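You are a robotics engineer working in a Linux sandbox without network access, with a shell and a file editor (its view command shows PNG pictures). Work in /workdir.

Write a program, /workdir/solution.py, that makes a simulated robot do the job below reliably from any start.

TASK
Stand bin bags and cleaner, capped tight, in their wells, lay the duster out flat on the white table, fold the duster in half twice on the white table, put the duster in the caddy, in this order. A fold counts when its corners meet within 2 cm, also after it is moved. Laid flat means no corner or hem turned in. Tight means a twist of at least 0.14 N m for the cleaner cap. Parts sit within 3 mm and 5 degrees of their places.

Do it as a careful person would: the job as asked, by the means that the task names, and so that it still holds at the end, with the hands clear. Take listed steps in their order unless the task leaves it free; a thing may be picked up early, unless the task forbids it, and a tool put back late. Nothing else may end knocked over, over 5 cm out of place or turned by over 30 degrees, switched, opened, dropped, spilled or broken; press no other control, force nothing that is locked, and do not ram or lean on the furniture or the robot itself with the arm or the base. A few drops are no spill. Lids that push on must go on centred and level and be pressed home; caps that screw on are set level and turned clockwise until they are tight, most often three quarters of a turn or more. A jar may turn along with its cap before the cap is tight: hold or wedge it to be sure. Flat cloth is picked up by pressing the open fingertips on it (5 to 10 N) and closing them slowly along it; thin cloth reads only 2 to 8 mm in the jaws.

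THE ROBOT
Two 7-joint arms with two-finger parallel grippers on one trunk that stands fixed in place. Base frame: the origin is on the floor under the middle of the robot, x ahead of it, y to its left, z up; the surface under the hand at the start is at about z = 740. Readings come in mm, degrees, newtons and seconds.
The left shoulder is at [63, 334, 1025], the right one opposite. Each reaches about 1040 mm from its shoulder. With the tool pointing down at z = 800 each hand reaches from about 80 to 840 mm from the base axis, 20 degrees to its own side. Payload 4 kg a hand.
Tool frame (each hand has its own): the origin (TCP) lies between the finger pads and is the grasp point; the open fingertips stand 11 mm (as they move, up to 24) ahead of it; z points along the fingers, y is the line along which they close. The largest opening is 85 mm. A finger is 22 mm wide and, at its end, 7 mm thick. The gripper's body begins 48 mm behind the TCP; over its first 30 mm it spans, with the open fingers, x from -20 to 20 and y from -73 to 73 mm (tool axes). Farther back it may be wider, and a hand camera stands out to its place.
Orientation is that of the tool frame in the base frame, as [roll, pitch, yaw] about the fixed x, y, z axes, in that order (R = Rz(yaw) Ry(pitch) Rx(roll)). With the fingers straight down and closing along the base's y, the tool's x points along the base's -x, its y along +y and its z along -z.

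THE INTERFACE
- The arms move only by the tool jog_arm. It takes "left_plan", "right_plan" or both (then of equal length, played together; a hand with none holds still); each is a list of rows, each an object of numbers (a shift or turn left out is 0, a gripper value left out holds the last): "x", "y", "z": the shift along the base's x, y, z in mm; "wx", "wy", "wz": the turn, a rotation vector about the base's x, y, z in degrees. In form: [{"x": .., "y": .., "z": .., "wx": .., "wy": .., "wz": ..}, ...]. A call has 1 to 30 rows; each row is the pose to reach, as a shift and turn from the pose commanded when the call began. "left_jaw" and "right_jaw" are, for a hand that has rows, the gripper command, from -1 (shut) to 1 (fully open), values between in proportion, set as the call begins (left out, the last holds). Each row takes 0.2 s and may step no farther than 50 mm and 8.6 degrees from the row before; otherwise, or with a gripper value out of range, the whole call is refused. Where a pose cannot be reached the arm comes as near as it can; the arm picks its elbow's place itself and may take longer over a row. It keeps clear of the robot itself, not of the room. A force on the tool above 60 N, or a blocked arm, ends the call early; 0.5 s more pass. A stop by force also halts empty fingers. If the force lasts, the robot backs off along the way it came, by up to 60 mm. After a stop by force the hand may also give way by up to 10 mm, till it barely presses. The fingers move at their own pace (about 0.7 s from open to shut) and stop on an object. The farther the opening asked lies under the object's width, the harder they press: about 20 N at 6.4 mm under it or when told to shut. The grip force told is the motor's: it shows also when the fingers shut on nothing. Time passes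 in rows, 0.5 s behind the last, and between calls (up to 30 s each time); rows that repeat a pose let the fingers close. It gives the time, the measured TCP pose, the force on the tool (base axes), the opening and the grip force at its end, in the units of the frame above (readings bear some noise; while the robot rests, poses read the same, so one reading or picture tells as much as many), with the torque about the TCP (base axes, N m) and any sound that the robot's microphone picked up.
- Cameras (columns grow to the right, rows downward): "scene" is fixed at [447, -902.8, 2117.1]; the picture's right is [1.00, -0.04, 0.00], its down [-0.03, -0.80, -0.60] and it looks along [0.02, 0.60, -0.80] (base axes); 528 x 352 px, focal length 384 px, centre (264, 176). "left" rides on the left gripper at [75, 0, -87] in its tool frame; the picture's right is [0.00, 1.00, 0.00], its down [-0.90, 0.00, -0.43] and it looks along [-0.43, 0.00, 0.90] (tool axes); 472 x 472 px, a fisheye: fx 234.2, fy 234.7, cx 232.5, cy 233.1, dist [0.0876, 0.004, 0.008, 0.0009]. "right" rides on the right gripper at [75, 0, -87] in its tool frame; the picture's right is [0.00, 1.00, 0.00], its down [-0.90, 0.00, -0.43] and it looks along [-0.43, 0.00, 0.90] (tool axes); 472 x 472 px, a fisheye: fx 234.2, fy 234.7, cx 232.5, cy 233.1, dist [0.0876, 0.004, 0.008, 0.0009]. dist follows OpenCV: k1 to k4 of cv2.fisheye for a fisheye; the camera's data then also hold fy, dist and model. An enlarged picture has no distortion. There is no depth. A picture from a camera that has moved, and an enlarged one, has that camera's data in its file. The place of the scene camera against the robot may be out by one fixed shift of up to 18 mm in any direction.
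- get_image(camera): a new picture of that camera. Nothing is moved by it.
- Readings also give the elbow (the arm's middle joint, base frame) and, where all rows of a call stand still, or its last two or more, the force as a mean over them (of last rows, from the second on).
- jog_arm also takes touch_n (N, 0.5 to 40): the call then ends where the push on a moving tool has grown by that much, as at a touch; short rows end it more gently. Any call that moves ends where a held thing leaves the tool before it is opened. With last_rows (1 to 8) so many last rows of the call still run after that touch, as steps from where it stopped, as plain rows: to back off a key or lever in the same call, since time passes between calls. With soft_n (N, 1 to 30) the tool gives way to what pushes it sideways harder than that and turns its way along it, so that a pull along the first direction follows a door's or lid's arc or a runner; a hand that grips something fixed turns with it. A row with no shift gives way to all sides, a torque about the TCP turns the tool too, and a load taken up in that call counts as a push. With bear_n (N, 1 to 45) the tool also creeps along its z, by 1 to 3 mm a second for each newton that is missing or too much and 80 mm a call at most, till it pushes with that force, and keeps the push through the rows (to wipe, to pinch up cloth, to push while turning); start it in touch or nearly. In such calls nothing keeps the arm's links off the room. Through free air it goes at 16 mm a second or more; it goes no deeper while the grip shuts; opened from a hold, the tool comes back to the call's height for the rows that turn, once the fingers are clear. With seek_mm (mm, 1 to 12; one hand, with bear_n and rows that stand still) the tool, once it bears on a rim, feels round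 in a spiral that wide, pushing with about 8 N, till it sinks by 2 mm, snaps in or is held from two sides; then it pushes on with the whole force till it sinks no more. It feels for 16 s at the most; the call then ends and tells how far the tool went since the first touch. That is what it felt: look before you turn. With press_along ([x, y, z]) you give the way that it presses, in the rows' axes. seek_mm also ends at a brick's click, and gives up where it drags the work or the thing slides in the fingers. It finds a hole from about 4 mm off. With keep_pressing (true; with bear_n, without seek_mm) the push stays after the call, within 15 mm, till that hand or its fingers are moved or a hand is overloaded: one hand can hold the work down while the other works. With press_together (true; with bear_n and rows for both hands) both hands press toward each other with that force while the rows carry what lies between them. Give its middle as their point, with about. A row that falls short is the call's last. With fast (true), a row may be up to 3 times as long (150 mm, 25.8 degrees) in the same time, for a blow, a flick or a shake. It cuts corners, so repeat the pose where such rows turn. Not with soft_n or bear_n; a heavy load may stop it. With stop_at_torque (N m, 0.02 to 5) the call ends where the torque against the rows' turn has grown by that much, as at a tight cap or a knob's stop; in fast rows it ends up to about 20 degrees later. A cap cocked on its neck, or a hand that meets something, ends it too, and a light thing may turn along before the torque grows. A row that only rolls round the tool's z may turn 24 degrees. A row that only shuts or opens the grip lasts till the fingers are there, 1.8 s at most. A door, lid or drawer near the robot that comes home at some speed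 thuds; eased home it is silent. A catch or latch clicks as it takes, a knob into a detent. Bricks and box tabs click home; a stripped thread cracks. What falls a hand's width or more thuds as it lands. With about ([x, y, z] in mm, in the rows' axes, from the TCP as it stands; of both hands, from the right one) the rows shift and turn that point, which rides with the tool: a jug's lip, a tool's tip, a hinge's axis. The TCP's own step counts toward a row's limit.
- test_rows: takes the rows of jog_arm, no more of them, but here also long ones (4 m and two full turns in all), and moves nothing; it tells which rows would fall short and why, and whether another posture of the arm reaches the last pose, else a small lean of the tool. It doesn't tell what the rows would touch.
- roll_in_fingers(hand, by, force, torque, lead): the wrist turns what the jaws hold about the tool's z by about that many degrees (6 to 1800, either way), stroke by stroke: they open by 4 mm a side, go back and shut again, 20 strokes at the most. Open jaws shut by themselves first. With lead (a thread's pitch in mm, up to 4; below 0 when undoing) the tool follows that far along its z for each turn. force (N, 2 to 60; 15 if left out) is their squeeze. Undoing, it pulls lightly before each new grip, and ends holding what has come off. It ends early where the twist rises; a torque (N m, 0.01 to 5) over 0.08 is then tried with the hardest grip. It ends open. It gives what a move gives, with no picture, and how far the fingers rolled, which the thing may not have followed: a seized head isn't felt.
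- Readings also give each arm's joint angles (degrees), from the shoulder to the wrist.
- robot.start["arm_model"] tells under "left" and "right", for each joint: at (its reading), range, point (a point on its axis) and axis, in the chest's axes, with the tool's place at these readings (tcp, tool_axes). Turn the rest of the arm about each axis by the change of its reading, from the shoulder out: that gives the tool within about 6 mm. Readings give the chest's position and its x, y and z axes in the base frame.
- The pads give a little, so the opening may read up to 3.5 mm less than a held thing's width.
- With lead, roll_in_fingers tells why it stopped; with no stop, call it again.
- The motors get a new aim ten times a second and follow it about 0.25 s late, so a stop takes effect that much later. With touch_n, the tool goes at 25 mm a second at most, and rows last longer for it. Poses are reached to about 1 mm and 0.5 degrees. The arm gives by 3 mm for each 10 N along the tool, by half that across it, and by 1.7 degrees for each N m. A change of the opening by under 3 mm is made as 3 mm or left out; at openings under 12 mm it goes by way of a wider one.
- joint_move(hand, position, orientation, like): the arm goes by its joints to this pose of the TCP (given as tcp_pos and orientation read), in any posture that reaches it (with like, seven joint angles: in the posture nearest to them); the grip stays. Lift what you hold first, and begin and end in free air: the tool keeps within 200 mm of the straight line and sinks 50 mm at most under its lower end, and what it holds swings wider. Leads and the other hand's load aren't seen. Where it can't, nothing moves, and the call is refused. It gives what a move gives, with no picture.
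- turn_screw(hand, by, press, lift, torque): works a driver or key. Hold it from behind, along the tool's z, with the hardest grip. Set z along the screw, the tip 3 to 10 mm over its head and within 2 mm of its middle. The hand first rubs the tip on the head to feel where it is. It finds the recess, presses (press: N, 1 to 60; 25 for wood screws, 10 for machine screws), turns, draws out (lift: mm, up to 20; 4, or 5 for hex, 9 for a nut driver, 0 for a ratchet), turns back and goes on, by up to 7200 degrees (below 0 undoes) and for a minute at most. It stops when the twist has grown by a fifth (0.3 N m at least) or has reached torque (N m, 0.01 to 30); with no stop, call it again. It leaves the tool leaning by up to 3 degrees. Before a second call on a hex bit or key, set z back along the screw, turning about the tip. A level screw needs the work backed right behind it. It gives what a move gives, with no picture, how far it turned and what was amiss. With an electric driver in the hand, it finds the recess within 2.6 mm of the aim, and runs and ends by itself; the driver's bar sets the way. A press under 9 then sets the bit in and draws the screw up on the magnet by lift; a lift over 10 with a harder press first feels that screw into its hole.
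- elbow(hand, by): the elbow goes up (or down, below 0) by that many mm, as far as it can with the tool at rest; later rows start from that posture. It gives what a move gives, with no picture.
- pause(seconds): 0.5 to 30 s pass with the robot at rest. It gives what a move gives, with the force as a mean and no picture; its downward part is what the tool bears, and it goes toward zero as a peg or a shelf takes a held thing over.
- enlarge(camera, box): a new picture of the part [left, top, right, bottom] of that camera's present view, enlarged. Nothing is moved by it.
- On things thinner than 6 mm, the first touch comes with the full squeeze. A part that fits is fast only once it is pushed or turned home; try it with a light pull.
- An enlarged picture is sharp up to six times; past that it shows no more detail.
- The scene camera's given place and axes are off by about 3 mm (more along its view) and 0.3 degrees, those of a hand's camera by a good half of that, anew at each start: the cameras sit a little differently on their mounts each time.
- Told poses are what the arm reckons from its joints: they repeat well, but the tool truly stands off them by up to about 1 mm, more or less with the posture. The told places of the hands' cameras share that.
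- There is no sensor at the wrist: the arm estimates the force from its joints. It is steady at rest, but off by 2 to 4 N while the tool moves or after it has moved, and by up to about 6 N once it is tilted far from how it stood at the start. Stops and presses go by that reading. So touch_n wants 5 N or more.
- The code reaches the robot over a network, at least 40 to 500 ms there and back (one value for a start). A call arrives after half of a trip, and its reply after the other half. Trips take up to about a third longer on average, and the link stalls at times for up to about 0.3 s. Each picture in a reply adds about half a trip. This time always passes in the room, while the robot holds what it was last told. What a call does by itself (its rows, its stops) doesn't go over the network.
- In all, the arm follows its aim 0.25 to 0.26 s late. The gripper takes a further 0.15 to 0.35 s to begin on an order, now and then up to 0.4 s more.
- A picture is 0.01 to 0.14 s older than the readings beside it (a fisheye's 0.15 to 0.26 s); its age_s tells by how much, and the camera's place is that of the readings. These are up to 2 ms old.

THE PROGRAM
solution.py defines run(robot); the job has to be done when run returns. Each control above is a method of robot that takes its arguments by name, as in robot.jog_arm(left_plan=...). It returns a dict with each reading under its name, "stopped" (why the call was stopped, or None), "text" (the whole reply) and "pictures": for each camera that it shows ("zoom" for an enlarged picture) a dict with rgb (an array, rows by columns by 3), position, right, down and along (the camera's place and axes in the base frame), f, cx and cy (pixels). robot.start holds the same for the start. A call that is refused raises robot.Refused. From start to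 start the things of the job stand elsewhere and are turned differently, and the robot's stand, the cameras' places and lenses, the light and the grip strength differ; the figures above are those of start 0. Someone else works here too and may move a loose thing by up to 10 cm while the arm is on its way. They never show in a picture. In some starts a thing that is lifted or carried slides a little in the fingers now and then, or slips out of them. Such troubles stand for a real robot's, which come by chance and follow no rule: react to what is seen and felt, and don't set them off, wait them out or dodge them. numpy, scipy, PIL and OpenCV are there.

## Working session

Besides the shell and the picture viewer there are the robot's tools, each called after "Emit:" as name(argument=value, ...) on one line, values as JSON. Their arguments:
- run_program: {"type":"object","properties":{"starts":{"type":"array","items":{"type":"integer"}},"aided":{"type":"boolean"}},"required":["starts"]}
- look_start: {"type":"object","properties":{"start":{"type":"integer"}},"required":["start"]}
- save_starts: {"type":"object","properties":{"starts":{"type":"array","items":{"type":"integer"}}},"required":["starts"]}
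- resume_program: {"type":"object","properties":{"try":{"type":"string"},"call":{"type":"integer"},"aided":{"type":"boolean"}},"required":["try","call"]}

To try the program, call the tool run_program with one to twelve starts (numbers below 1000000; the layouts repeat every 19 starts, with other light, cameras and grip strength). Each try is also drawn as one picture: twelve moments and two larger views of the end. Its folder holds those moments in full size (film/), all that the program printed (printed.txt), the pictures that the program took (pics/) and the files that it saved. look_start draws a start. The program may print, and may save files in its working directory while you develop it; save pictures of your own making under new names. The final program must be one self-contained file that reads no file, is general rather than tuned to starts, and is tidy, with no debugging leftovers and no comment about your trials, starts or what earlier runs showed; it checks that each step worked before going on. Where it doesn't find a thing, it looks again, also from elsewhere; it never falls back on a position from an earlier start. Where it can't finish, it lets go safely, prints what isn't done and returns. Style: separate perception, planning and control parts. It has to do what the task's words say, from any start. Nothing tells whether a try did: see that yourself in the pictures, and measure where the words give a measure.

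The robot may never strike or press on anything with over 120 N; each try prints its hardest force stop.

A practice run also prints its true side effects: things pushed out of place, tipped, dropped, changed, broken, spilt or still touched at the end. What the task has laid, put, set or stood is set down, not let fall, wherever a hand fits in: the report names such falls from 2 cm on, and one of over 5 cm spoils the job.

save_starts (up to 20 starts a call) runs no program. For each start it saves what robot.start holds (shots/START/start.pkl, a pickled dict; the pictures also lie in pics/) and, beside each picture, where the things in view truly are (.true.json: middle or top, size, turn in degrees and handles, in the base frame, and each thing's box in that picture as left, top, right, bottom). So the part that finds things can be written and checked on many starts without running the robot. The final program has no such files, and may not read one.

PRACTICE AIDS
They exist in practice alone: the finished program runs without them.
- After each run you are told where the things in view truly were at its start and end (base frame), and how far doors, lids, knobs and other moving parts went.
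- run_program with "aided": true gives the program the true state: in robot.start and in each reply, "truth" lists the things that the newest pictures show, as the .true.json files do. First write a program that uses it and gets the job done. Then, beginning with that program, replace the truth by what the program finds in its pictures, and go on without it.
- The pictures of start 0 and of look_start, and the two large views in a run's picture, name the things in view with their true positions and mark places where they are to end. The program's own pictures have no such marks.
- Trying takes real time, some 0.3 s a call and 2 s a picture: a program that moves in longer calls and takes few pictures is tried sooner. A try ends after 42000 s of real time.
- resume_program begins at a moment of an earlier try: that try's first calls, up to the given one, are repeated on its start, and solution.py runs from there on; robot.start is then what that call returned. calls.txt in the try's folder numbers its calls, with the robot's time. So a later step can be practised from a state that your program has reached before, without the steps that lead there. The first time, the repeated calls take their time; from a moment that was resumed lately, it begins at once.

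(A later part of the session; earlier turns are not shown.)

View /workdir/tmp/s116_slant.png

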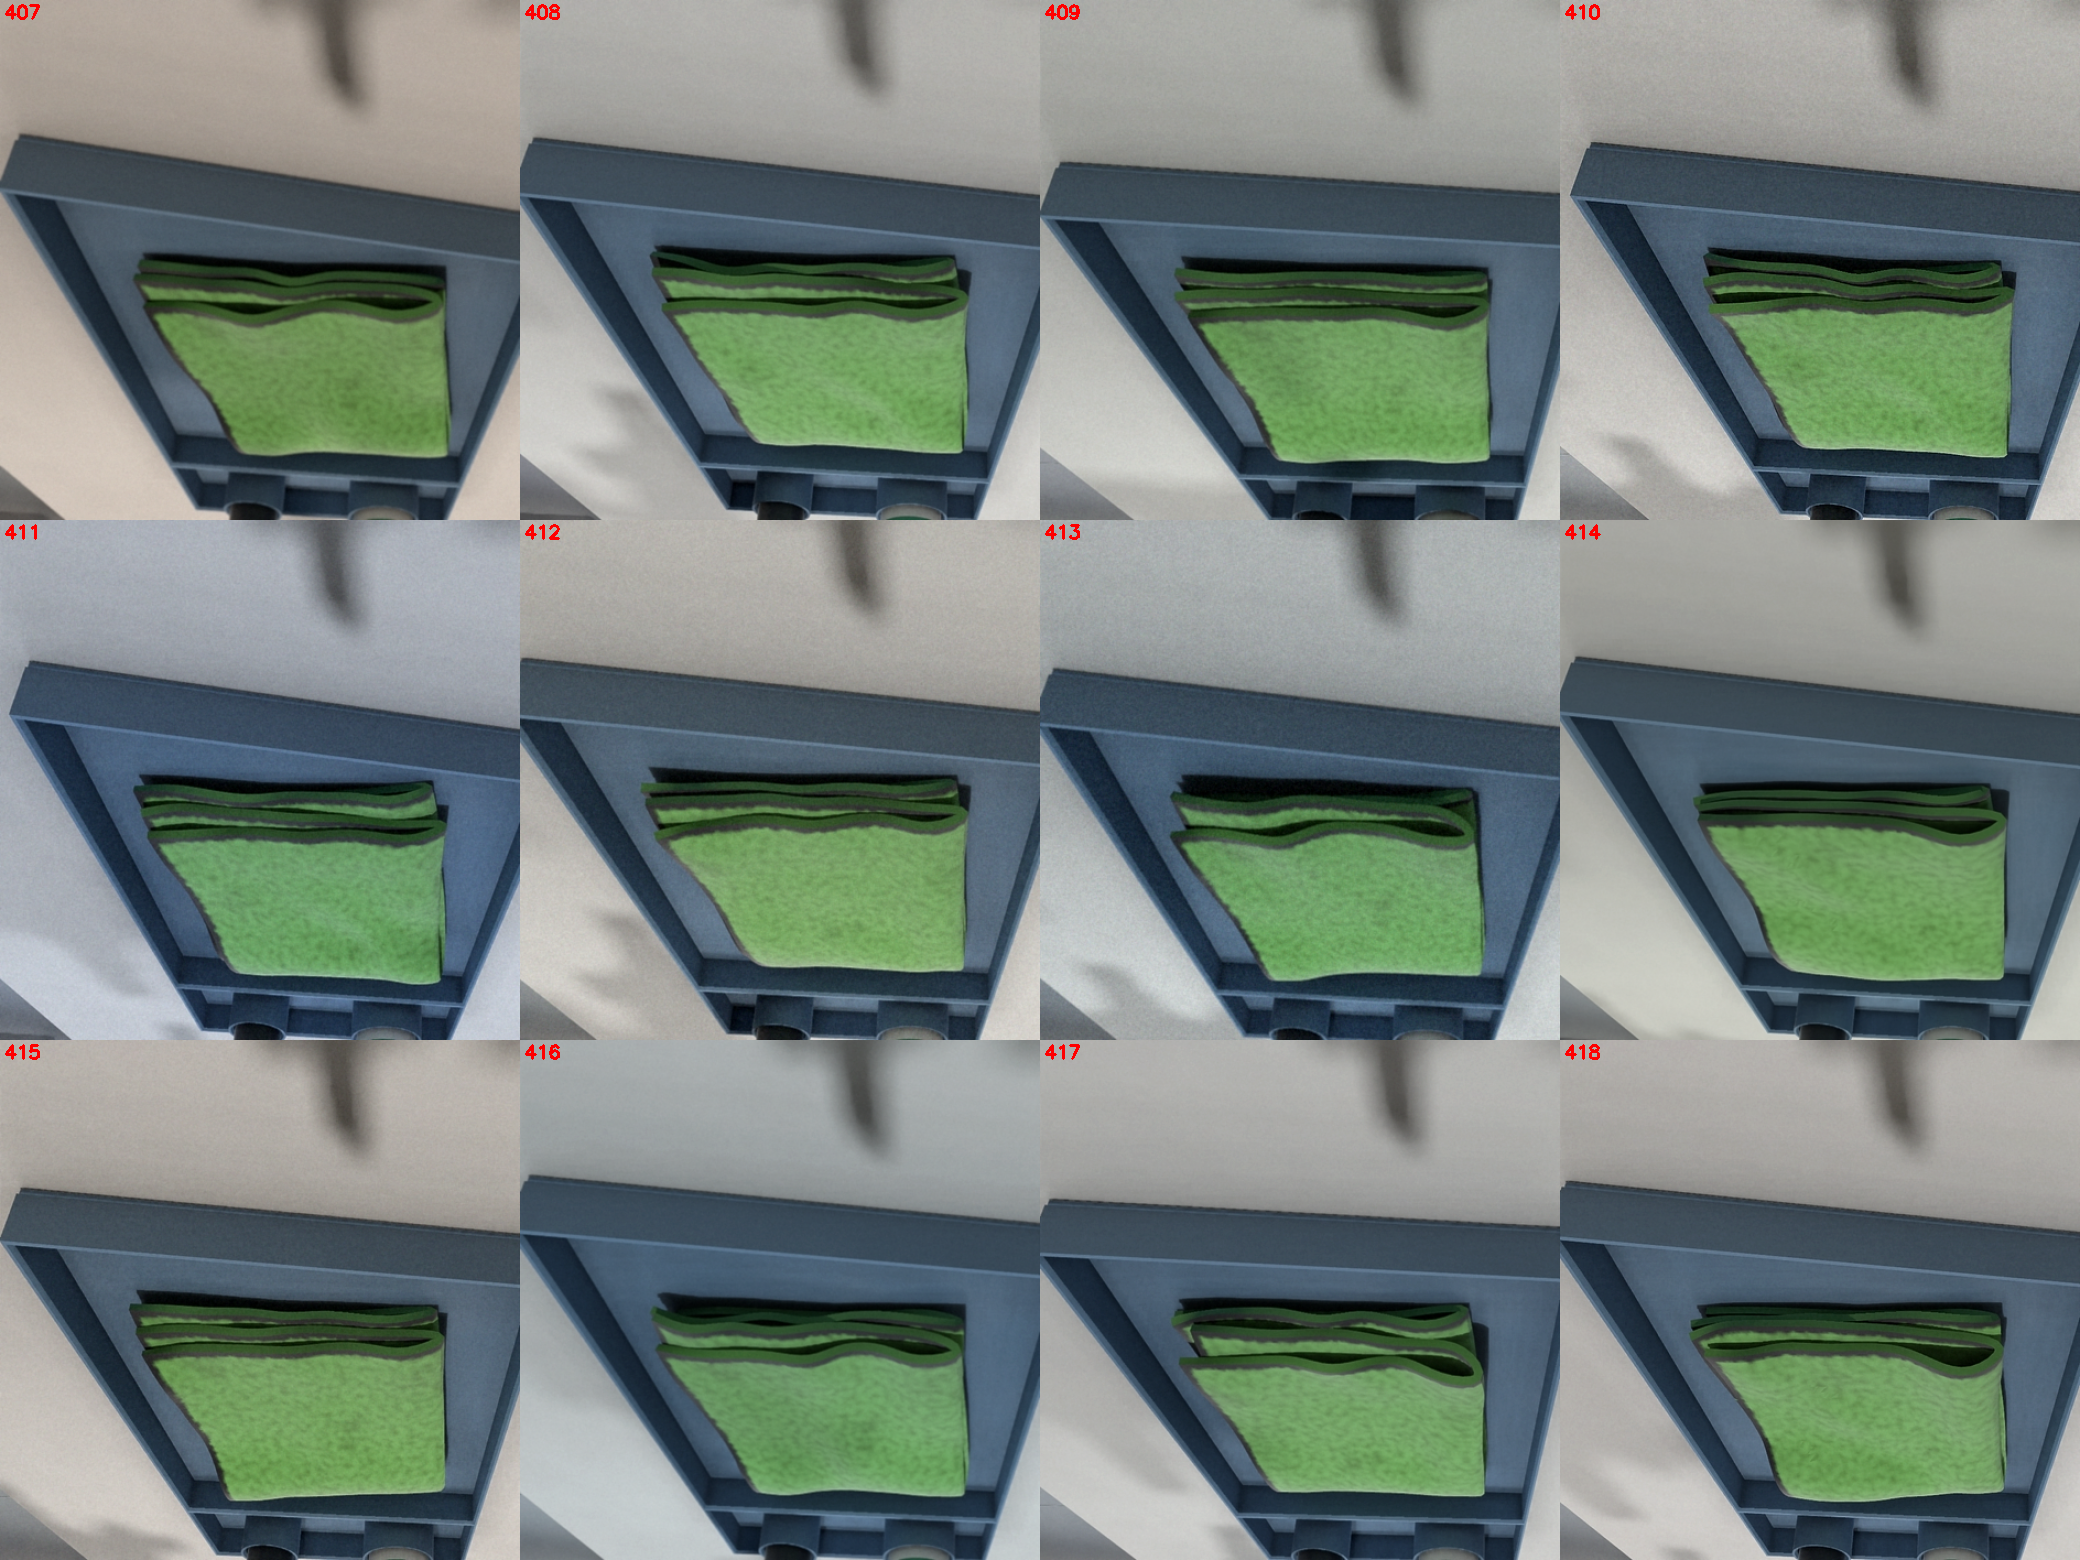

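View /workdir/tmp/s116_top.png

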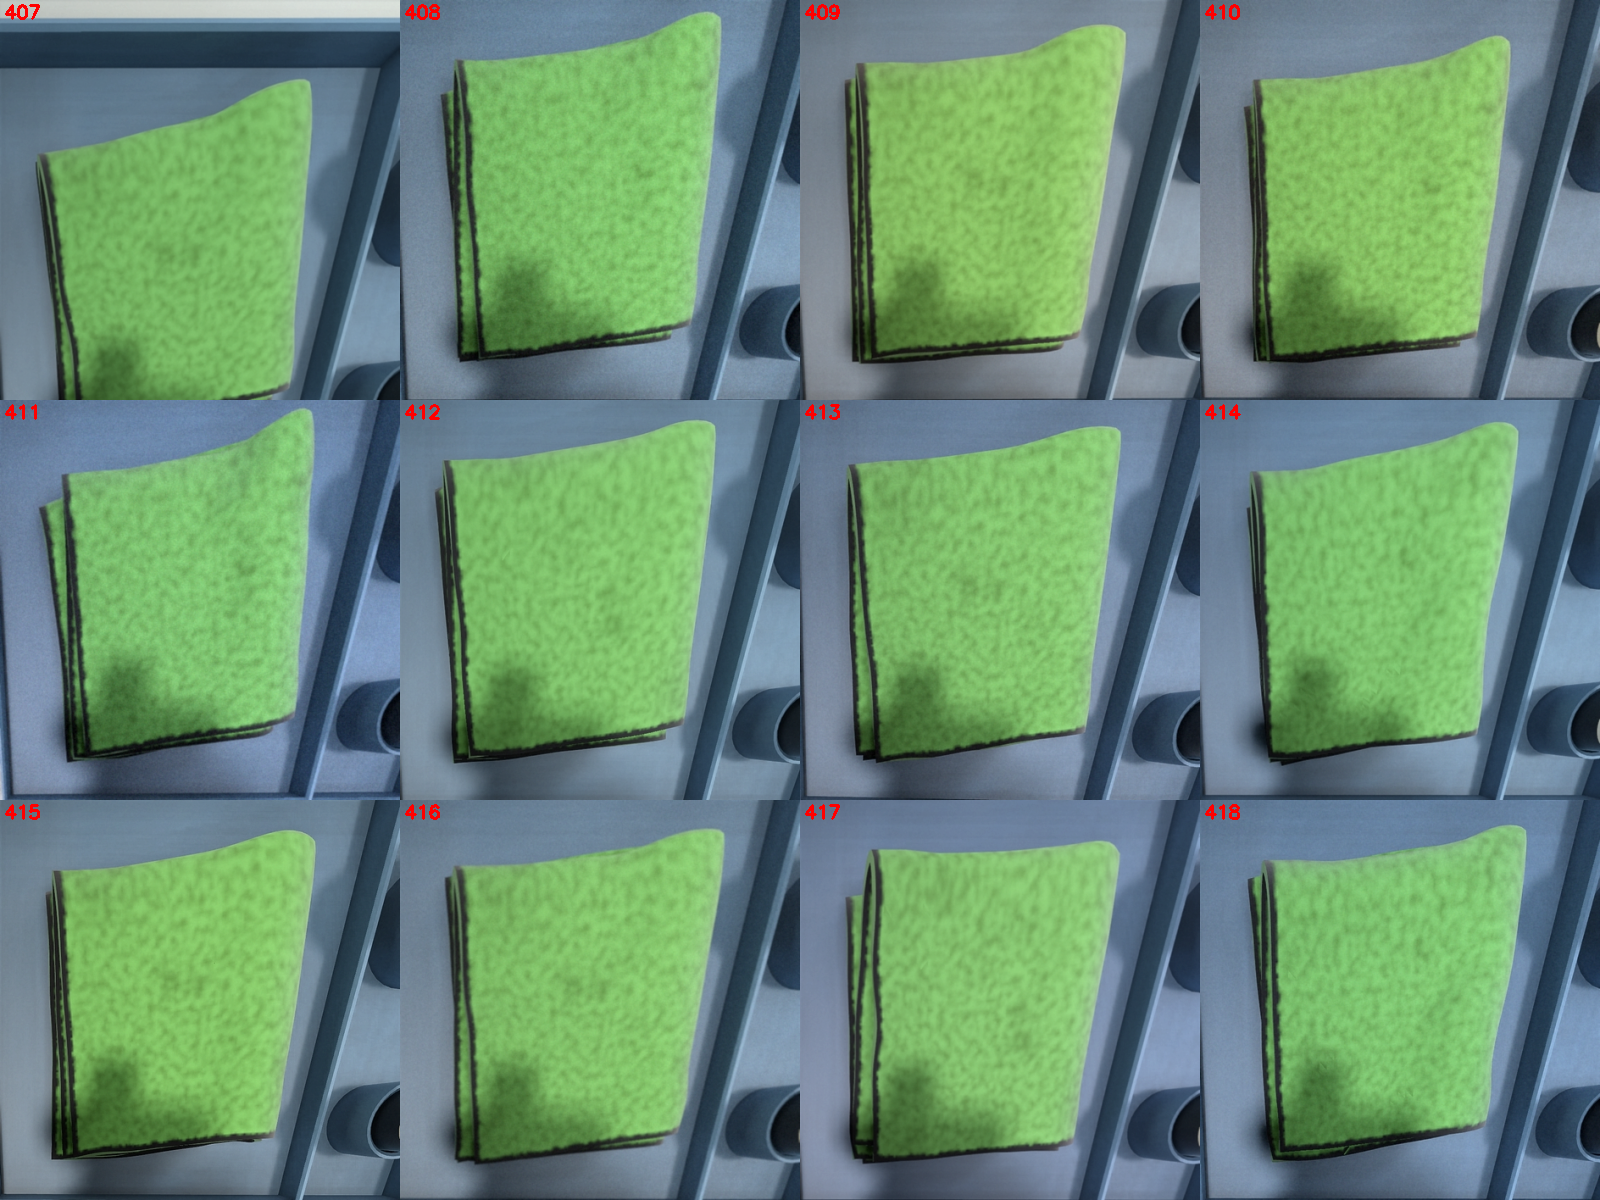

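```bash
cd /workdir && cat src/g_control.py && sed -n 1,175p src/f_cloth_planning.py && sed -n 1,75p src/e_planning.py
```

```text
# ======================================================================
# Control
# ======================================================================

FULLY_OPEN = 85.0
MOST_ROWS = 30


class Trouble(Exception):
    """A step did not work; the message says what was seen or felt."""


class Lost(Trouble):
    """A thing shows in none of the looks for it."""


class Rig:
    """The robot's two hands and their cameras, moved and aimed in the base frame."""

    def __init__(self, robot):
        self.robot = robot
        self.reading = dict(robot.start)
        self.lenses = {}
        self.gains = {}
        self.camera_error = {hand: np.zeros(3) for hand in HANDS}

    def call(self, name, **arguments):
        try:
            reply = getattr(self.robot, name)(**arguments)
        except self.robot.Refused as refusal:
            raise Trouble(f"the robot refused {name} ({refusal})") from refusal
        self.reading.update(reply)
        return reply

    # Readings

    def point(self, hand):
        return vec(*self.reading[hand + "_tcp_pos"])

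    def axes(self, hand):
        return Rotation.from_euler("xyz", self.reading[hand + "_orientation"], degrees=True).as_matrix()

    def pose(self, hand):
        last_joint = self.reading[hand + "_joint angles"][6] * (-1 if hand == "left" else 1)
        return Pose.from_axes(self.point(hand), self.axes(hand), easy_yaw(hand, self.point(hand)) + last_joint)

    def opening(self, hand):
        return self.reading[hand + "_opening"]

    def force(self, hand):
        return vec(*self.reading[hand + "_wrist_force"])

    def twist(self, hand):
        return self.reading[hand + "_ft_torque"][2]

    # Moves

    @staticmethod
    def _jaws(hands, opening):
        if opening is None:
            return {}
        return {hand + "_jaw": float(np.clip(2 * opening / FULLY_OPEN - 1, -1, 1)) for hand in hands}

    @staticmethod
    def _row(base, pose):
        values = (*(pose.point - base.point), *turn_between(base.axes, pose.axes))
        return {key: round(float(value), 3) for key, value in zip(("x", "y", "z", "wx", "wy", "wz"), values)}

    def move(self, goals, step=45.0, opening=None, hold=0, **options):
        """Take each hand through its goals, `step` mm a row; tell whether nothing cut the move short."""
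        goals = {hand: way if isinstance(way, list) else [way] for hand, way in goals.items()}
        legs = max(len(way) for way in goals.values())
        rows = plan_rows({hand: self.pose(hand) for hand in goals}, goals, np.broadcast_to(step, legs))
        rows = {hand: poses + poses[-1:] * hold for hand, poses in rows.items()}
        for first in range(0, max(map(len, rows.values())) - 1, MOST_ROWS):
            plans = {hand + "_plan": [self._row(poses[first], pose)
                                      for pose in poses[first + 1:first + 1 + MOST_ROWS]]
                     for hand, poses in rows.items()}
            reply = self.call("jog_arm", **plans, **self._jaws(goals, opening), **options)
            if reply["stopped"] or "out of reach" in reply["text"]:
                return False
        return True

    def insist(self, goals, **options):
        """Move, and go on if cloth that slides off the fingers has ended the call."""
        return self.move(goals, **options) or self.move(goals, **options)

    def aim(self, hand, pose):
        """Go to the pose, and correct what is left of the arm's error."""
        pose = within_reach(hand, pose)
        for _ in range(3):
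            self.move({hand: pose})
            if norm(self.point(hand) - pose.point) < 0.4 and norm(turn_between(self.axes(hand), pose.axes)) < 0.25:
                return

    def travel(self, hand, pose, height, **options):
        """Go to the pose by way of at least that height."""
        now = self.pose(hand)
        return self.move({hand: [now.at(max(now.point[2], height)), pose.at(max(pose.point[2], height)), pose]},
                         **options)

    def stay(self, hands, rows, opening=None, **options):
        plans = {hand + "_plan": [{"z": 0.0}] * rows for hand in hands}
        return self.call("jog_arm", **plans, **self._jaws(hands, opening), **options)

    def bear(self, hands, force):
        """Creep down till each hand presses with about that force and sinks no more."""
        for _ in range(6):
            heights = {hand: self.point(hand)[2] for hand in hands}
            self.stay(hands, 4, bear_n=force, press_along=[0, 0, -1])
            if all(self.force(hand)[2] > force - 3 and self.point(hand)[2] > z - 1.5 for hand, z in heights.items()):
                return

    def roll(self, hand, angle, **options):
        """Turn the hand about the upright, anticlockwise seen from above."""
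        steps = math.ceil(abs(angle) / (10 if options else 20))
        rows = [{"wz": angle * (step + 1) / steps} for step in range(steps)]
        return self.call("jog_arm", **{hand + "_plan": rows + rows[-1:]}, **options)

    def unwind(self, hand, pose):
        """Go to the pose: by the joints, with the elbow up and the wrist untwisted, or else straight."""
        side = -1 if hand == "left" else 1
        like = [side * heading(outward(hand, pose.point)), 20, 0, 85, 0, 75,
                side * (pose.yaw - easy_yaw(hand, pose.point))]
        orientation = Rotation.from_matrix(pose.axes).as_euler("xyz", degrees=True)
        try:
            self.call("joint_move", hand=hand, position=pose.point.tolist(), orientation=orientation.tolist(),
                      like=[float(angle) for angle in like])
        except Trouble:
            self.move({hand: pose})

    # Pictures

    def picture(self, hand):
        data = self.call("get_image", camera=hand)["pictures"][hand]
        to_tool = self.axes(hand).T
        self.lenses[hand] = (data, to_tool @ (data["position"] - self.point(hand)),
                             {key: to_tool @ data[key] for key in ("right", "down", "along")})
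        if hand not in self.gains:
            self.gains[hand] = colour_gains(data["rgb"])
        return self._camera(hand, data)

    def _camera(self, hand, data):
        return Camera({**data, "rgb": data["rgb"] * self.gains[hand],
                       "position": data["position"] - self.axes(hand) @ self.camera_error[hand]})

    def correct_camera(self, hand, distance, scale, shift=(0, 0)):
        """Allow for the camera's showing things shifted and `scale` times their size from that far above."""
        self.camera_error[hand] += self.axes(hand).T @ vec(*shift, distance * (1 - 1 / scale))

    def close_up(self, hand, centre, half):
        """An enlarged picture of the level square round `centre`, as far as it is in view."""
        if hand not in self.lenses:
            self.picture(hand)
        data, mount, axes = self.lenses[hand]
        tool = self.axes(hand)
        lens = Camera({**data, "position": self.point(hand) + tool @ mount,
                       **{key: tool @ axis for key, axis in axes.items()}})
        square = vec((1, 1, 0), (1, -1, 0), (-1, 1, 0), (-1, -1, 0), (1, 0, 0), (-1, 0, 0), (0, 1, 0), (0, -1, 0))
        pixels = lens.project(centre + square * np.append(np.broadcast_to(half, 2), 0))
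        size = vec(*lens.rgb.shape[1::-1])
        low = np.clip(pixels.min(0), 20, size - 36)
        high = np.clip(pixels.max(0), low + 16, size - 20)
        return self.enlarged(hand, [int(low[0]), int(low[1]), math.ceil(high[0]), math.ceil(high[1])])

    def enlarged(self, hand, box):
        if hand not in self.lenses:
            self.picture(hand)
        return self._camera(hand, self.call("enlarge", camera=hand, box=box)["pictures"]["zoom"])


# ----------------------------------------------------------------------
# Pinches on the duster
# ----------------------------------------------------------------------

@dataclass(frozen=True)
class Stack:
    """How so many layers are pinched.

    The inner finger presses on them `bite` in from their edge.  The outer one, lower by `drop`,
    sweeps the edge in till it stands between the pads as a ridge about `ridge` wide.
    """
    layers: int
    bite: float
    drop: float
    ridge: float

    @property
    def opening(self):
        return self.bite + 8

    @property
    def top(self):
        return TABLE_Z + 2 + 4 * self.layers


SINGLE, DOUBLE, HEAP = Stack(1, 44, 0, 6), Stack(2, 54, 4, 10), Stack(6, 44, 0, 10)
CORNER_INSET = 22.0


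@dataclass(frozen=True)
class Pinch:
    """A hand's pinch with its inner finger on `pin`; `inward` points from the outer finger to it."""
    hand: str
    pin: np.ndarray
    inward: np.ndarray
    yaw: float
    stack: Stack = SINGLE
    tilt: float = 0.0
    centred: bool = False

    @staticmethod
    def on_edge(hand, edge, inward, yaw=None, stack=SINGLE):
        yaw = yaw_closing_along(hand, edge, inward) if yaw is None else yaw
        return Pinch(hand, edge + inward * stack.bite, inward, yaw, stack)

    def pose(self, opening, z):
        """The pose at that opening, with the inner fingertip on the pin at the height z."""
        lean = math.asin(min(self.stack.drop / (opening + 7), 0.38))
        to_middle = np.append(self.inward * math.cos(lean), math.sin(lean)) * -opening / 2 * (not self.centred)
        return Pose(at_height(self.pin, z) + to_middle, self.yaw,
                    self.inward * math.degrees(lean) + left_of(self.inward) * self.tilt).backed(tips_ahead(opening))

    @property
    def start(self):
        return self.pose(self.stack.opening, self.stack.top)

    def possible(self, table, caddy, most_strain=6):
        return (table.holds(self.pin - self.inward * self.stack.bite, 6)
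                and abs(self.yaw - easy_yaw(self.hand, self.pin)) < 160
                and caddy.gap(self.pin) > 0 and clearance(self.start, self.stack.opening, {}, caddy) > 4
                and strain(self.hand, self.start) <= most_strain)


def flat_middle(table, caddy):
    """Where the duster is laid out: beside the caddy and as near as both hands work well."""
    return vec(max(table.low[0] + 20, 310), caddy.middle[1] + CADDY_SIZE[1] / 2 + 50) + DUSTER_SIDE / 2


def hem_point(run, distance):
    """The point so far along a line that has the cloth on its left, and the way into the cloth."""
    index = round(distance / RUN_STEP)
    inward = left_of(unit(run[min(index + 7, len(run) - 1)] - run[max(index - 7, 0)]))
    return run[index] + inward * 2, inward


def run_length(run):
    return (len(run) - 1) * RUN_STEP


@dataclass
class Spread:
    """Two pinches on one hem, `span` apart along it; the cloth is to trail toward `side` * x."""
    pinches: dict
    span: float
    side: int

    @property
    def chord(self):
        return self.pinches["left"].pin - self.pinches["right"].pin

    @property
    def turn(self):
        return wrap(90 - heading(self.chord))

    def end_yaw(self, hand):
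        pinch = self.pinches[hand]
        return pinch.yaw + self.turn + wrap(heading(vec(self.side, 0)) - heading(pinch.inward) - self.turn)

    def spare_room(self, middle):
        """The gap between the hands where they are nearest; none if a wrist would come to its end."""
        room = min(norm(self.chord), self.span)
        for hand, way in zip(HANDS, (1, -1)):
            if abs(self.end_yaw(hand) - easy_yaw(hand, middle + vec(-100, way * 100))) > 160:
                return 0.0
            room -= 55 if direction(self.end_yaw(hand) + 180)[1] * way > 0 else 100
        return room

    def ways(self, middle):
        """Lift the duster till it hangs from the taut hem, then lay it down, drawing it along."""
        bite = SINGLE.bite
        end = middle + vec(self.side * (bite - DUSTER_SIDE / 2), (DUSTER_SIDE - 2 * CORNER_INSET - self.span) / 4)
        start = (self.pinches["left"].pin + self.pinches["right"].pin) / 2
        hung = end + vec(self.side * (DUSTER_SIDE + 38), 0)
        ways = {}
        for hand, way in zip(HANDS, (1, -1)):
            yaw, end_yaw = self.pinches[hand].yaw, self.end_yaw(hand)
            ways[hand] = []
            for share, height in ((0, 70), (0.2, 170), (0.4, 240), (0.6, 290), (0.8, 330), (1, 330)):
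                width = norm(self.chord) + (self.span - 3 - norm(self.chord)) * share
                aside = direction(heading(self.chord) + self.turn * share) * way * width / 2
                tips = at_height(start + (hung - start) * share + aside, TABLE_Z + height)
                ways[hand].append(tips_pose(hand, tips, yaw + (end_yaw - yaw) * share))
            for to_go, height in ((DUSTER_SIDE + 38, 286), (DUSTER_SIDE - 50, 248), (76, 36), (0, 10)):
                tips = at_height(end + vec(self.side * to_go, 0) + aside, TABLE_Z + height)
                ways[hand].append(tips_pose(hand, tips, end_yaw))
        return ways


def plan_spread(runs, table, caddy, chance, least_turn):
    """The widest two-handed hold on a hem that has to turn by `least_turn`; None if none is wide enough."""
    middle = flat_middle(table, caddy)
    best, best_worth = None, 0.0
    for run in runs:
        luck = chance.uniform(0, 25)
        for insets in product(CORNER_INSET + 2 + vec(0, 25, 50, 80), repeat=2):
            span = run_length(run) - sum(insets)
            if span < 125 or span > DUSTER_SIDE - 30 or span + luck < best_worth:
                continue
            ends = [hem_point(run, insets[0]), hem_point(run, run_length(run) - insets[1])]
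            for side, *flips in product((1, -1), (0, 180, -180), (0, 180, -180)):
                spread = Spread({hand: Pinch.on_edge(hand, *end, yaw_closing_along(hand, *end) + flip)
                                 for hand, end, flip in zip(HANDS, ends[::side], flips)}, span, side)
                room = spread.spare_room(middle)
                worth = span + luck - abs(spread.turn) / 6 - max(60 - room, 0) / 4
                if (worth > best_worth and room > 15 and least_turn <= abs(spread.turn) < 95
                        and all(pinch.possible(table, caddy) for pinch in spread.pinches.values())):
                    best, best_worth = spread, worth
    return best


def plan_trail(view, table, caddy, chance):
    """A left-handed pinch, at a corner if there is one, and the yaw at which the cloth trails from it."""
    options = []
    for run in view.hem_runs():
        length = run_length(run)
        for tip, distance, aslant in ((run[0], CORNER_INSET, 45), (run[-1], length - CORNER_INSET, -45)):
            edge, inward = hem_point(run, distance)
            at_corner = view.corners_near(tip, direction(heading(inward) - aslant), 10)
            options.append((min(length, 120) + 100 * bool(at_corner), edge, inward, aslant, SINGLE))
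    outline = view.outline()
    for distance in np.arange(20, run_length(outline) - 20, 40):
        edge, inward = hem_point(outline, distance)
        options.append((norm(edge - outline.mean(0)) / 4, edge, inward, 0, DOUBLE))
    for _, edge, inward, aslant, stack in sorted(options, key=lambda option: chance.uniform(0, 70) - option[0]):
        turn = wrap(-90 + aslant - heading(inward))
        pinch = Pinch.on_edge("left", edge, inward, yaw_closing_along("left", edge, inward, turn), stack)
        if pinch.possible(table, caddy, most_strain=15):
            return pinch, turn
    return None


def trail_way(pinch, turn, middle):
    """Lift the duster till it hangs free, then lay it down, drawing it away from the caddy."""


# ======================================================================
# Planning
# ======================================================================

SHOULDERS = {"left": vec(60, 330, 1025), "right": vec(60, -330, 1025)}
UPPER_ARM, FOREARM, WRIST_TO_TCP = 421.0, 314.0, 310.0
CAMERA_ON_TOOL = vec(75, 0, -87)


def other(hand):
    return HANDS[hand == "left"]


def outward(hand, point):
    return unit(np.asarray(point)[:2] - SHOULDERS[hand][:2])


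def easy_yaw(hand, point):
    """The yaw at which the last wrist joint is in the middle of its range."""
    return 180 + heading(outward(hand, point))


def yaw_closing_along(hand, point, line, then_turn=0.0):
    """The yaw that shuts the fingers along `line` and leaves the wrist room for a later turn."""
    middle = easy_yaw(hand, point) - then_turn / 2
    return middle + wrap(heading(line) - 90 - middle, 180)


def comfortable(hand, pose):
    """Whether the arm, elbow up, reaches the pose with its elbow and wrist clear of their ends."""
    along = pose.axes[:, 2]
    reach = pose.point - WRIST_TO_TCP * along - SHOULDERS[hand]
    span = norm(reach)
    if not 278 < span < 724:
        return False
    pitch = (math.atan2(reach[2], norm(reach[:2]))
             - math.acos((FOREARM ** 2 + span ** 2 - UPPER_ARM ** 2) / (2 * FOREARM * span)))
    forearm = np.append(unit(reach[:2]) * math.cos(pitch), math.sin(pitch))
    return forearm @ along > math.cos(math.radians(108))


def within_reach(hand, pose):
    """The pose, leaning as little as it must for the arm to reach it."""
    out = outward(hand, pose.point)
    near = norm(pose.point[:2] - SHOULDERS[hand][:2]) < 300 and pose.point[2] < 900
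    for extra in range(80):
        leaning = replace(pose, lean=pose.lean + out * (-extra if near else extra))
        if comfortable(hand, leaning):
            return leaning
    return pose


def strain(hand, pose):
    """How much more than the pose asks the hand has to lean to get there."""
    reached = within_reach(hand, pose)
    return norm(reached.lean - pose.lean) if comfortable(hand, reached) else 90.0


def tips_ahead(opening):
    return float(np.interp(opening, (20, 32, 45, 60, 70, 85), (24, 23.3, 22, 19, 16.5, 11)))


def tips_pose(hand, tips, yaw, lean=(0, 0), opening=0.0):
    """The pose that has the middle of the fingertips at `tips`."""
    pose = Pose(tips, yaw, vec(*lean))
    lean = within_reach(hand, pose.backed(tips_ahead(opening))).lean
    return replace(pose, lean=lean).backed(tips_ahead(opening))


def viewing_pose(hand, target, distance, yaw=180.0):
    """A pose whose camera sees `target` from `distance` above, well clear of the fingers."""
    pose = Pose(np.asarray(target, float), yaw)
    for _ in range(4):
```

```bash
cd /workdir && awk '{printf "%s:%s:%s ", $1,$2,substr($4,1,3)}' runs/116_start410/calls.txt | cut -c1-5200; echo; grep -c "did not get over" runs/1[01]*/printed.txt runs/09*/log.txt runs/10*/log.txt | grep -v ":0"
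```

```text
1:7.4:joi 2:15.0:joi 3:17.1:jog 4:17.4:get 5:19.2:jog 6:19.4:get 7:21.6:jog 8:23.7:jog 9:23.9:get 10:24.2:enl 11:28.1:jog 12:28.4:enl 13:34.3:jog 14:34.5:enl 15:38.1:jog 16:38.3:enl 17:38.6:enl 18:40.9:jog 19:41.1:enl 20:41.4:enl 21:43.6:jog 22:43.8:enl 23:44.2:enl 24:46.4:jog 25:46.6:enl 26:47.0:enl 27:50.6:jog 28:50.8:enl 29:54.3:jog 30:54.5:enl 31:57.2:jog 32:57.4:enl 33:59.9:jog 34:60.1:enl 35:62.5:jog 36:64.1:jog 37:65.0:jog 38:66.0:jog 39:66.9:jog 40:69.9:jog 41:71.6:jog 42:76.3:jog 43:76.5:enl 44:78.6:jog 45:79.5:jog 46:80.5:jog 47:81.4:jog 48:85.7:jog 49:87.0:jog 50:89.1:jog 51:90.6:jog 52:94.4:jog 53:94.6:enl 54:96.7:jog 55:96.9:get 56:97.2:enl 57:99.9:jog 58:100.1:enl 59:102.4:jog 60:103.3:jog 61:104.2:jog 62:105.2:jog 63:108.8:jog 64:110.7:jog 65:114.8:jog 66:115.8:jog 67:116.7:jog 68:117.8:jog 69:119.5:jog 70:120.8:jog 71:122.7:jog 72:124.2:jog 73:127.0:jog 74:127.2:enl 75:127.6:enl 76:129.4:jog 77:135.1:jog 78:136.0:jog 79:137.9:jog 80:139.8:jog 81:143.3:jog 82:144.8:jog 83:147.1:jog 84:148.7:jog 85:151.7:joi 86:154.8:jog 87:155.0:enl 88:155.3:enl 89:157.5:jog 90:157.8:enl 91:158.1:enl 92:160.3:jog 93:160.5:enl 94:160.8:enl 95:163.1:jog 96:163.3:enl 97:163.6:enl 98:166.5:jog 99:166.7:enl 100:169.4:jog 101:169.6:enl 102:171.5:jog 103:171.7:enl 104:177.1:jog 105:177.3:enl 106:179.7:jog 107:180.0:enl 108:182.8:jog 109:183.7:jog 110:184.6:jog 111:185.5:jog 112:189.3:jog 113:191.2:jog 114:193.2:jog 115:194.1:jog 116:195.0:jog 117:195.9:jog 118:198.3:jog 119:199.7:jog 120:201.6:jog 121:203.9:jog 122:206.0:jog 123:206.2:enl 124:209.4:jog 125:214.0:jog 126:217.1:jog 127:219.0:jog 128:222.8:jog 129:225.8:jog 130:227.5:jog 131:229.8:jog 132:233.1:jog 133:233.3:enl 134:240.8:jog 135:243.2:jog 136:248.6:jog 137:251.5:jog 138:253.4:jog 139:256.9:jog 140:259.8:jog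 141:261.5:jog 142:264.1:jog 143:265.0:jog 144:270.1:joi 145:274.1:jog 146:274.3:enl 147:274.7:enl 148:276.9:jog 149:282.6:jog 150:283.5:jog 151:284.4:jog 152:285.3:jog 153:287.2:jog 154:289.1:jog 155:293.0:jog 156:293.2:enl 157:300.9:jog 158:303.0:jog 159:304.5:jog 160:304.7:enl 161:305.8:jog 162:306.7:jog 163:307.6:jog 164:311.1:jog 165:313.3:jog 166:314.8:jog 167:315.0:enl 168:317.1:jog 169:318.0:jog 170:320.3:jog 171:321.6:jog 172:323.5:jog 173:325.2:jog 174:326.3:jog 175:327.2:jog 176:328.9:jog 177:330.2:jog 178:335.3:jog 179:336.4:jog 180:338.6:jog 181:343.5:jog 182:344.5:jog 183:345.4:jog 184:346.4:jog 185:347.9:jog 186:349.2:jog 187:354.2:jog 188:355.4:jog 189:357.3:jog 190:362.2:jog 191:363.1:jog 192:364.0:jog 193:365.1:jog 194:366.6:jog 195:367.9:jog 196:373.0:jog 197:374.1:jog 198:376.5:jog 199:381.6:jog 200:382.5:jog 201:383.4:jog 202:384.3:jog 203:386.1:jog 204:387.4:jog 205:392.4:jog 206:393.6:jog 207:395.5:jog 208:400.4:jog 209:401.3:jog 210:403.0:jog 211:404.3:jog 212:407.4:jog 213:408.5:jog 214:410.0:jog 215:412.3:jog 216:413.2:jog 217:414.1:jog 218:415.0:jog 219:416.6:jog 220:417.9:jog 221:418.9:jog 222:420.1:jog 223:421.6:jog 224:423.0:jog 225:424.8:jog 226:431.5:jog 227:434.0:jog 228:438.7:jog 229:438.9:enl 230:442.2:jog 231:443.1:jog 232:444.1:jog 233:445.0:jog 234:447.0:jog 235:448.7:jog 236:453.6:jog 237:453.8:enl 238:456.0:jog 239:456.9:jog 240:457.8:jog 241:458.7:jog 242:463.0:jog 243:464.4:jog 244:466.3:jog 245:467.6:jog 246:471.3:jog 247:471.5:enl 248:473.6:jog 249:473.8:get 250:474.1:enl 251:475.2:jog 252:477.0:joi 253:478.0:jog 254:480.6:joi 255:481.5:jog 256:481.7:get 257:482.1:enl 258:482.4:enl 259:482.7:enl 260:483.1:enl 261:486.2:jog 262:487.5:jog 263:489.0:jog 264:490.3:jog 265:492.1:jog 266:494.1:jog 267:495.2:jog 268:501.9:jog 269:506.6:jog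 270:508.2:jog 271:509.9:jog 272:511.6:jog 273:513.3:jog 274:514.4:jog 275:515.7:jog 276:517.0:jog 277:524.9:joi 278:525.8:jog 279:530.0:joi 280:531.0:jog 281:531.2:get 282:531.5:enl 283:531.9:enl 284:532.2:enl 285:532.5:enl 286:533.8:jog 287:538.1:joi 288:544.8:jog 289:545.9:jog 290:547.3:jog 291:548.8:jog 292:550.3:jog 293:551.6:jog 294:552.9:jog 295:554.7:jog 296:555.8:jog 297:562.6:jog 298:566.9:jog 299:568.4:jog 300:569.9:jog 301:571.8:jog 302:573.5:jog 303:575.2:jog 304:576.4:jog 305:577.7:jog 306:579.0:jog 307:581.4:joi 308:582.3:jog 309:586.5:joi 310:587.5:jog 311:587.7:get 312:588.0:enl 313:588.3:enl 314:588.7:enl 315:589.0:enl 316:589.3:enl 317:589.6:enl 318:594.4:jog 319:595.9:jog 320:597.4:jog 321:598.9:jog 322:600.2:jog 323:602.1:jog 324:603.9:jog 325:605.0:jog 326:611.8:jog 327:613.7:jog 328:615.2:jog 329:616.7:jog 330:618.6:jog 331:620.3:jog 332:622.0:jog 333:623.1:jog 334:624.5:jog 335:626.5:jog 336:633.5:joi 337:635.0:jog 338:639.6:joi 339:640.5:jog 340:640.7:get 341:641.1:enl 342:641.4:enl 343:641.7:enl 344:642.1:enl 345:646.8:jog 346:648.1:jog 347:649.6:jog 348:651.1:jog 349:652.4:jog 350:654.2:jog 351:656.0:jog 352:657.2:jog 353:663.9:jog 354:666.8:jog 355:668.3:jog 356:669.8:jog 357:671.8:jog 358:673.5:jog 359:675.2:jog 360:676.3:jog 361:677.8:jog 362:679.1:jog 363:682.5:joi 364:684.6:jog 365:689.7:joi 366:690.6:jog 367:690.8:get 368:691.2:enl 369:691.5:enl 370:691.8:enl 371:692.1:enl 372:697.1:jog 373:698.4:jog 374:699.9:jog 375:701.4:jog 376:702.7:jog 377:704.5:jog 378:706.4:jog 379:707.5:jog 380:714.3:jog 381:716.6:jog 382:718.1:jog 383:719.6:jog 384:

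runs/109_start301/printed.txt:4
runs/116_start410/printed.txt:1
runs/116_start415/printed.txt:16
runs/091_start1123/log.txt:10
runs/100_start1509/log.txt:10
runs/106_start1601/log.txt:2
runs/108_start1721/log.txt:4
runs/108_start1726/log.txt:6
```

View /workdir/runs/116_start413/film.png

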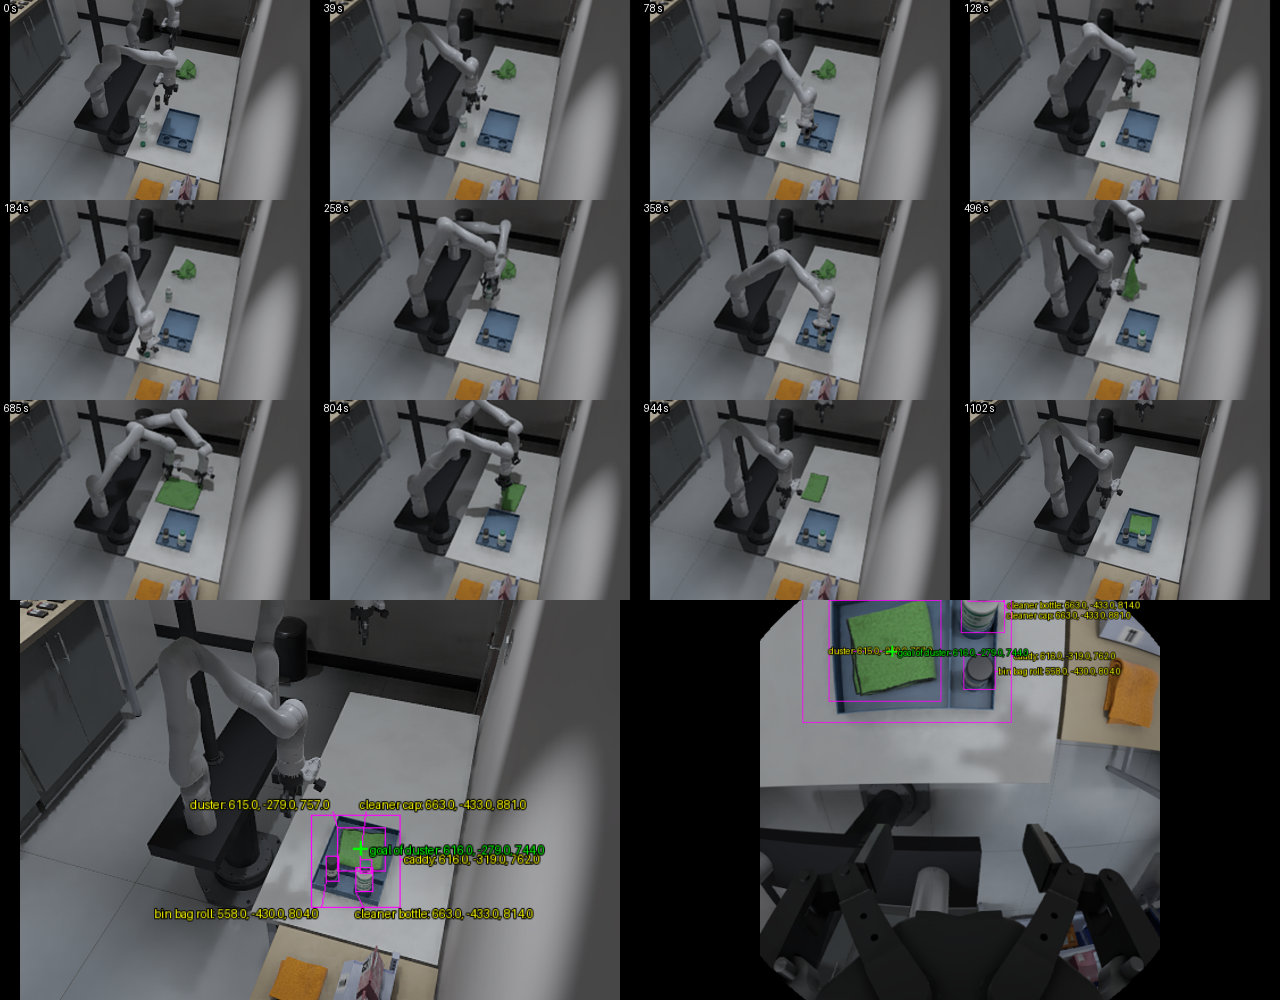

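```bash
cd /workdir && for f in runs/091_start1123 runs/100_start1509 runs/106_start1601 runs/108_start1721 runs/108_start1726; do echo "== $f"; grep -B3 "Trouble: the hands did not get over" $f/log.txt | grep "^    c" | grep "!!" | sed 's/# \[\[.*//' | cut -c1-620 | head -5; done; sed -n 283,290p runs/116_start410/calls.txt; grep -n "check_load\|look" /dev/null
```

```text
== runs/091_start1123
    c745 t=1349.9 jog_arm left_jaw=0.22 right_jaw=0.22 |l n=18 p=[361.7,-4.2,962.2] f=[-0.4,-2.6,0.6] tz=0.05 o=52.5 g=0.0 j=[27,27,-31,92,15,66,-62] |r n=18 p=[569.1,-21.1,960.4] f=[-1.6,-1.2,0.7] tz=0.09 o=52.5 g=0.1 j=[40,44,19,59,-13,80,-30] !! left hand out of reach, approached as far as the arm can: row 13 (row 13: the arm would meet the other arm; short by 16.0 mm and 1.0 degrees) 
    c758 t=1371.3 jog_arm left_jaw=0.22 right_jaw=0.22 |l n=18 p=[362.7,-5.8,961.6] f=[-0.7,-1.2,-1.0] tz=0.2 o=52.5 g=0.0 j=[27,27,-31,91,15,66,-63] |r n=18 p=[568.1,-22.1,959.9] f=[0.3,0.1,0.0] tz=-0.01 o=52.5 g=0.1 j=[40,43,19,59,-13,79,-30] !! left hand out of reach, approached as far as the arm can: row 13 (row 13: the arm would meet the other arm; short by 15.0 mm and 0.0 degrees) 
    c771 t=1392.8 jog_arm left_jaw=0.22 right_jaw=0.22 |l n=18 p=[362.1,-5.7,962.3] f=[-2.2,-1.2,-0.2] tz=0.04 o=52.5 g=0.0 j=[27,27,-31,91,15,66,-62] |r n=18 p=[569.5,-21.1,959.7] f=[1.4,2.9,1.1] tz=0.11 o=52.5 g=0.2 j=[40,44,20,59,-14,79,-29] !! left hand out of reach, approached as far as the arm can: row 13 (row 13: the arm would meet the other arm; short by 15.0 mm and 1.0 degrees) 
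    c784 t=1414.2 jog_arm left_jaw=0.22 right_jaw=0.22 |l n=18 p=[361.4,-8.6,962.1] f=[0.4,-2.7,-2.0] tz=0.06 o=52.5 g=0.1 j=[27,28,-32,91,16,66,-64] |r n=18 p=[569.1,-22.0,959.3] f=[0.4,0.1,0.7] tz=0.02 o=52.5 g=0.0 j=[39,44,19,58,-14,80,-29] !! left hand out of reach, approached as far as the arm can: row 13 (row 13: the arm would meet the other arm; short by 12.0 mm and 0.0 degrees) 
    c797 t=1435.6 jog_arm left_jaw=0.22 right_jaw=0.22 |l n=18 p=[362.1,-3.7,962.6] f=[-0.2,-0.7,-2.3] tz=0.08 o=52.5 g=0.1 j=[26,27,-32,92,15,65,-64] |r n=18 p=[569.7,-20.4,960.2] f=[-0.8,0.7,-0.5] tz=0.08 o=52.5 g=0.1 j=[40,44,20,58,-14,80,-30] !! left hand out of reach, approached as far as the arm can: row 13 (row 13: the arm would meet the other arm; short by 18.0 mm and 1.0 degrees) 
== runs/100_start1509
    c334 t=610.5 jog_arm left_jaw=0.22 right_jaw=0.22 |l n=19 p=[339.2,-33.3,962.0] f=[1.1,0.0,-0.2] tz=0.0 o=52.3 g=0.1 j=[31,28,-33,90,16,66,-67] |r n=19 p=[589.5,-49.7,960.0] f=[-0.7,3.7,-2.2] tz=0.0 o=51.9 g=0.2 j=[36,44,18,58,-13,80,-20] !! left hand out of reach, approached as far as the arm can: row 14 (row 14: the arm would meet the other arm; short by 15.0 mm and 1.0 degrees) 
    c347 t=633.4 jog_arm left_jaw=0.22 right_jaw=0.22 |l n=19 p=[340.3,-35.5,962.0] f=[0.7,-0.6,-0.3] tz=0.09 o=52.3 g=0.0 j=[30,29,-33,90,17,66,-68] |r n=19 p=[588.2,-49.0,959.7] f=[0.8,2.9,0.5] tz=0.0 o=51.9 g=0.0 j=[36,44,18,58,-13,80,-20] !! left hand out of reach, approached as far as the arm can: row 14 (row 14: the arm would meet the other arm; short by 12.0 mm and 0.0 degrees) 
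    c360 t=656.5 jog_arm left_jaw=0.22 right_jaw=0.22 |l n=19 p=[339.7,-32.2,962.2] f=[1.6,1.3,-2.1] tz=0.05 o=52.3 g=0.0 j=[30,28,-34,90,17,66,-68] |r n=19 p=[589.2,-48.5,960.0] f=[1.9,3.4,0.9] tz=0.02 o=51.9 g=0.1 j=[36,44,18,58,-12,80,-20] !! left hand out of reach, approached as far as the arm can: row 14 (row 14: the arm would meet the other arm; short by 16.0 mm and 1.0 degrees) 
    c373 t=679.5 jog_arm left_jaw=0.22 right_jaw=0.22 |l n=19 p=[339.9,-33.1,962.0] f=[0.4,1.0,-0.3] tz=0.09 o=52.3 g=0.0 j=[30,29,-34,90,17,66,-68] |r n=19 p=[589.3,-49.4,959.5] f=[1.3,2.9,0.8] tz=-0.03 o=51.9 g=0.0 j=[35,44,17,58,-12,80,-20] !! left hand out of reach, approached as far as the arm can: row 14 (row 14: the arm would meet the other arm; short by 15.0 mm and 0.0 degrees) 
    c386 t=702.4 jog_arm left_jaw=0.22 right_jaw=0.22 |l n=19 p=[339.9,-33.4,961.9] f=[0.9,0.4,-0.9] tz=0.17 o=52.3 g=0.1 j=[30,29,-34,90,17,66,-68] |r n=19 p=[589.2,-49.3,959.8] f=[0.3,2.4,-2.2] tz=-0.09 o=51.9 g=0.1 j=[36,44,18,58,-12,80,-20] !! left hand out of reach, approached as far as the arm can: row 14 (row 14: the arm would meet the other arm; short by 15.0 mm and 1.0 degrees) 
== runs/106_start1601
    c1052 t=1824.1 jog_arm left_jaw=0.22 right_jaw=0.22 |l n=20 p=[398.9,-66.5,965.0] f=[0.7,0.4,0.4] tz=0.04 o=52.0 g=0.0 j=[34,36,-27,76,16,73,-65] |r n=20 p=[648.7,-113.5,960.9] f=[-0.2,0.1,-2.2] tz=0.1 o=52.0 g=0.0 j=[23,48,8,48,-6,84,-17] !! left hand out of reach, approached as far as the arm can: row 15 (row 15: the arm would meet the other arm; short by 38.0 mm and 1.0 degrees) 
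== runs/108_start1721
    c415 t=717.7 jog_arm left_jaw=0.22 right_jaw=0.22 |l n=20 p=[385.5,-54.0,966.4] f=[-0.5,1.4,0.2] tz=0.19 o=52.6 g=0.0 j=[32,33,-29,80,17,71,-62] |r n=20 p=[615.8,-98.1,966.9] f=[0.2,-0.6,-0.1] tz=-0.03 o=51.8 g=0.1 j=[28,44,12,56,-9,81,-17] !! left hand out of reach, approached as far as the arm can: row 14 (row 14: the arm would meet the other arm; short by 4.0 mm and 0.0 degrees) 
    c428 t=739.2 jog_arm left_jaw=0.22 right_jaw=0.22 |l n=20 p=[384.6,-54.7,965.9] f=[1.0,1.1,0.6] tz=0.12 o=52.6 g=0.1 j=[32,33,-29,81,16,70,-62] |r n=20 p=[628.1,-107.4,959.5] f=[1.7,0.9,2.7] tz=-0.16 o=51.8 g=0.1 j=[26,45,11,54,-8,81,-17] !! left hand out of reach, approached as far as the arm can: row 15 (row 15: the arm would meet the other arm; short by 46.0 mm and 2.0 degrees) 
== runs/108_start1726
    c349 t=642.1 jog_arm left_jaw=0.22 right_jaw=0.22 |l n=20 p=[451.2,-51.5,967.1] f=[2.0,1.9,-0.3] tz=-0.12 o=52.0 g=0.0 j=[31,38,-25,70,15,75,-55] |r n=20 p=[690.0,-100.4,966.6] f=[-1.6,1.3,0.9] tz=0.07 o=52.4 g=0.0 j=[16,59,-17,27,14,95,-25] !! left hand out of reach, approached as far as the arm can: row 14 (row 14: the arm would meet the other arm; short by 10.0 mm and 0.0 degrees) 
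    c390 t=726.6 jog_arm left_jaw=0.22 right_jaw=0.22 |l n=20 p=[467.1,-43.8,966.7] f=[0.6,1.1,-0.6] tz=-0.04 o=52.0 g=0.0 j=[30,39,-24,68,16,76,-57] |r n=20 p=[706.8,-74.1,966.0] f=[-2.2,1.1,0.4] tz=0.31 o=52.4 g=0.1 j=[16,60,-30,26,27,92,-26] !! left hand out of reach, approached as far as the arm can: row 14 (row 14: the arm would meet the other arm; short by 5.0 mm and 0.0 degrees) 
    c459 t=869.4 jog_arm left_jaw=0.22 right_jaw=0.22 |l n=20 p=[453.4,-48.8,967.3] f=[2.2,0.5,0.9] tz=0.07 o=52.0 g=0.0 j=[31,38,-25,70,16,75,-55] |r n=20 p=[690.5,-94.4,966.3] f=[-1.0,0.6,1.4] tz=0.08 o=52.4 g=0.1 j=[17,59,-16,26,14,95,-24] !! left hand out of reach, approached as far as the arm can: row 14 (row 14: the arm would meet the other arm; short by 12.0 mm and 0.0 degrees) 
283 531.9 s enlarge
284 532.2 s enlarge
285 532.5 s enlarge
286 533.8 s jog_arm
287 538.1 s joint_move
288 544.8 s jog_arm
289 545.9 s jog_arm
290 547.3 s jog_arm
```

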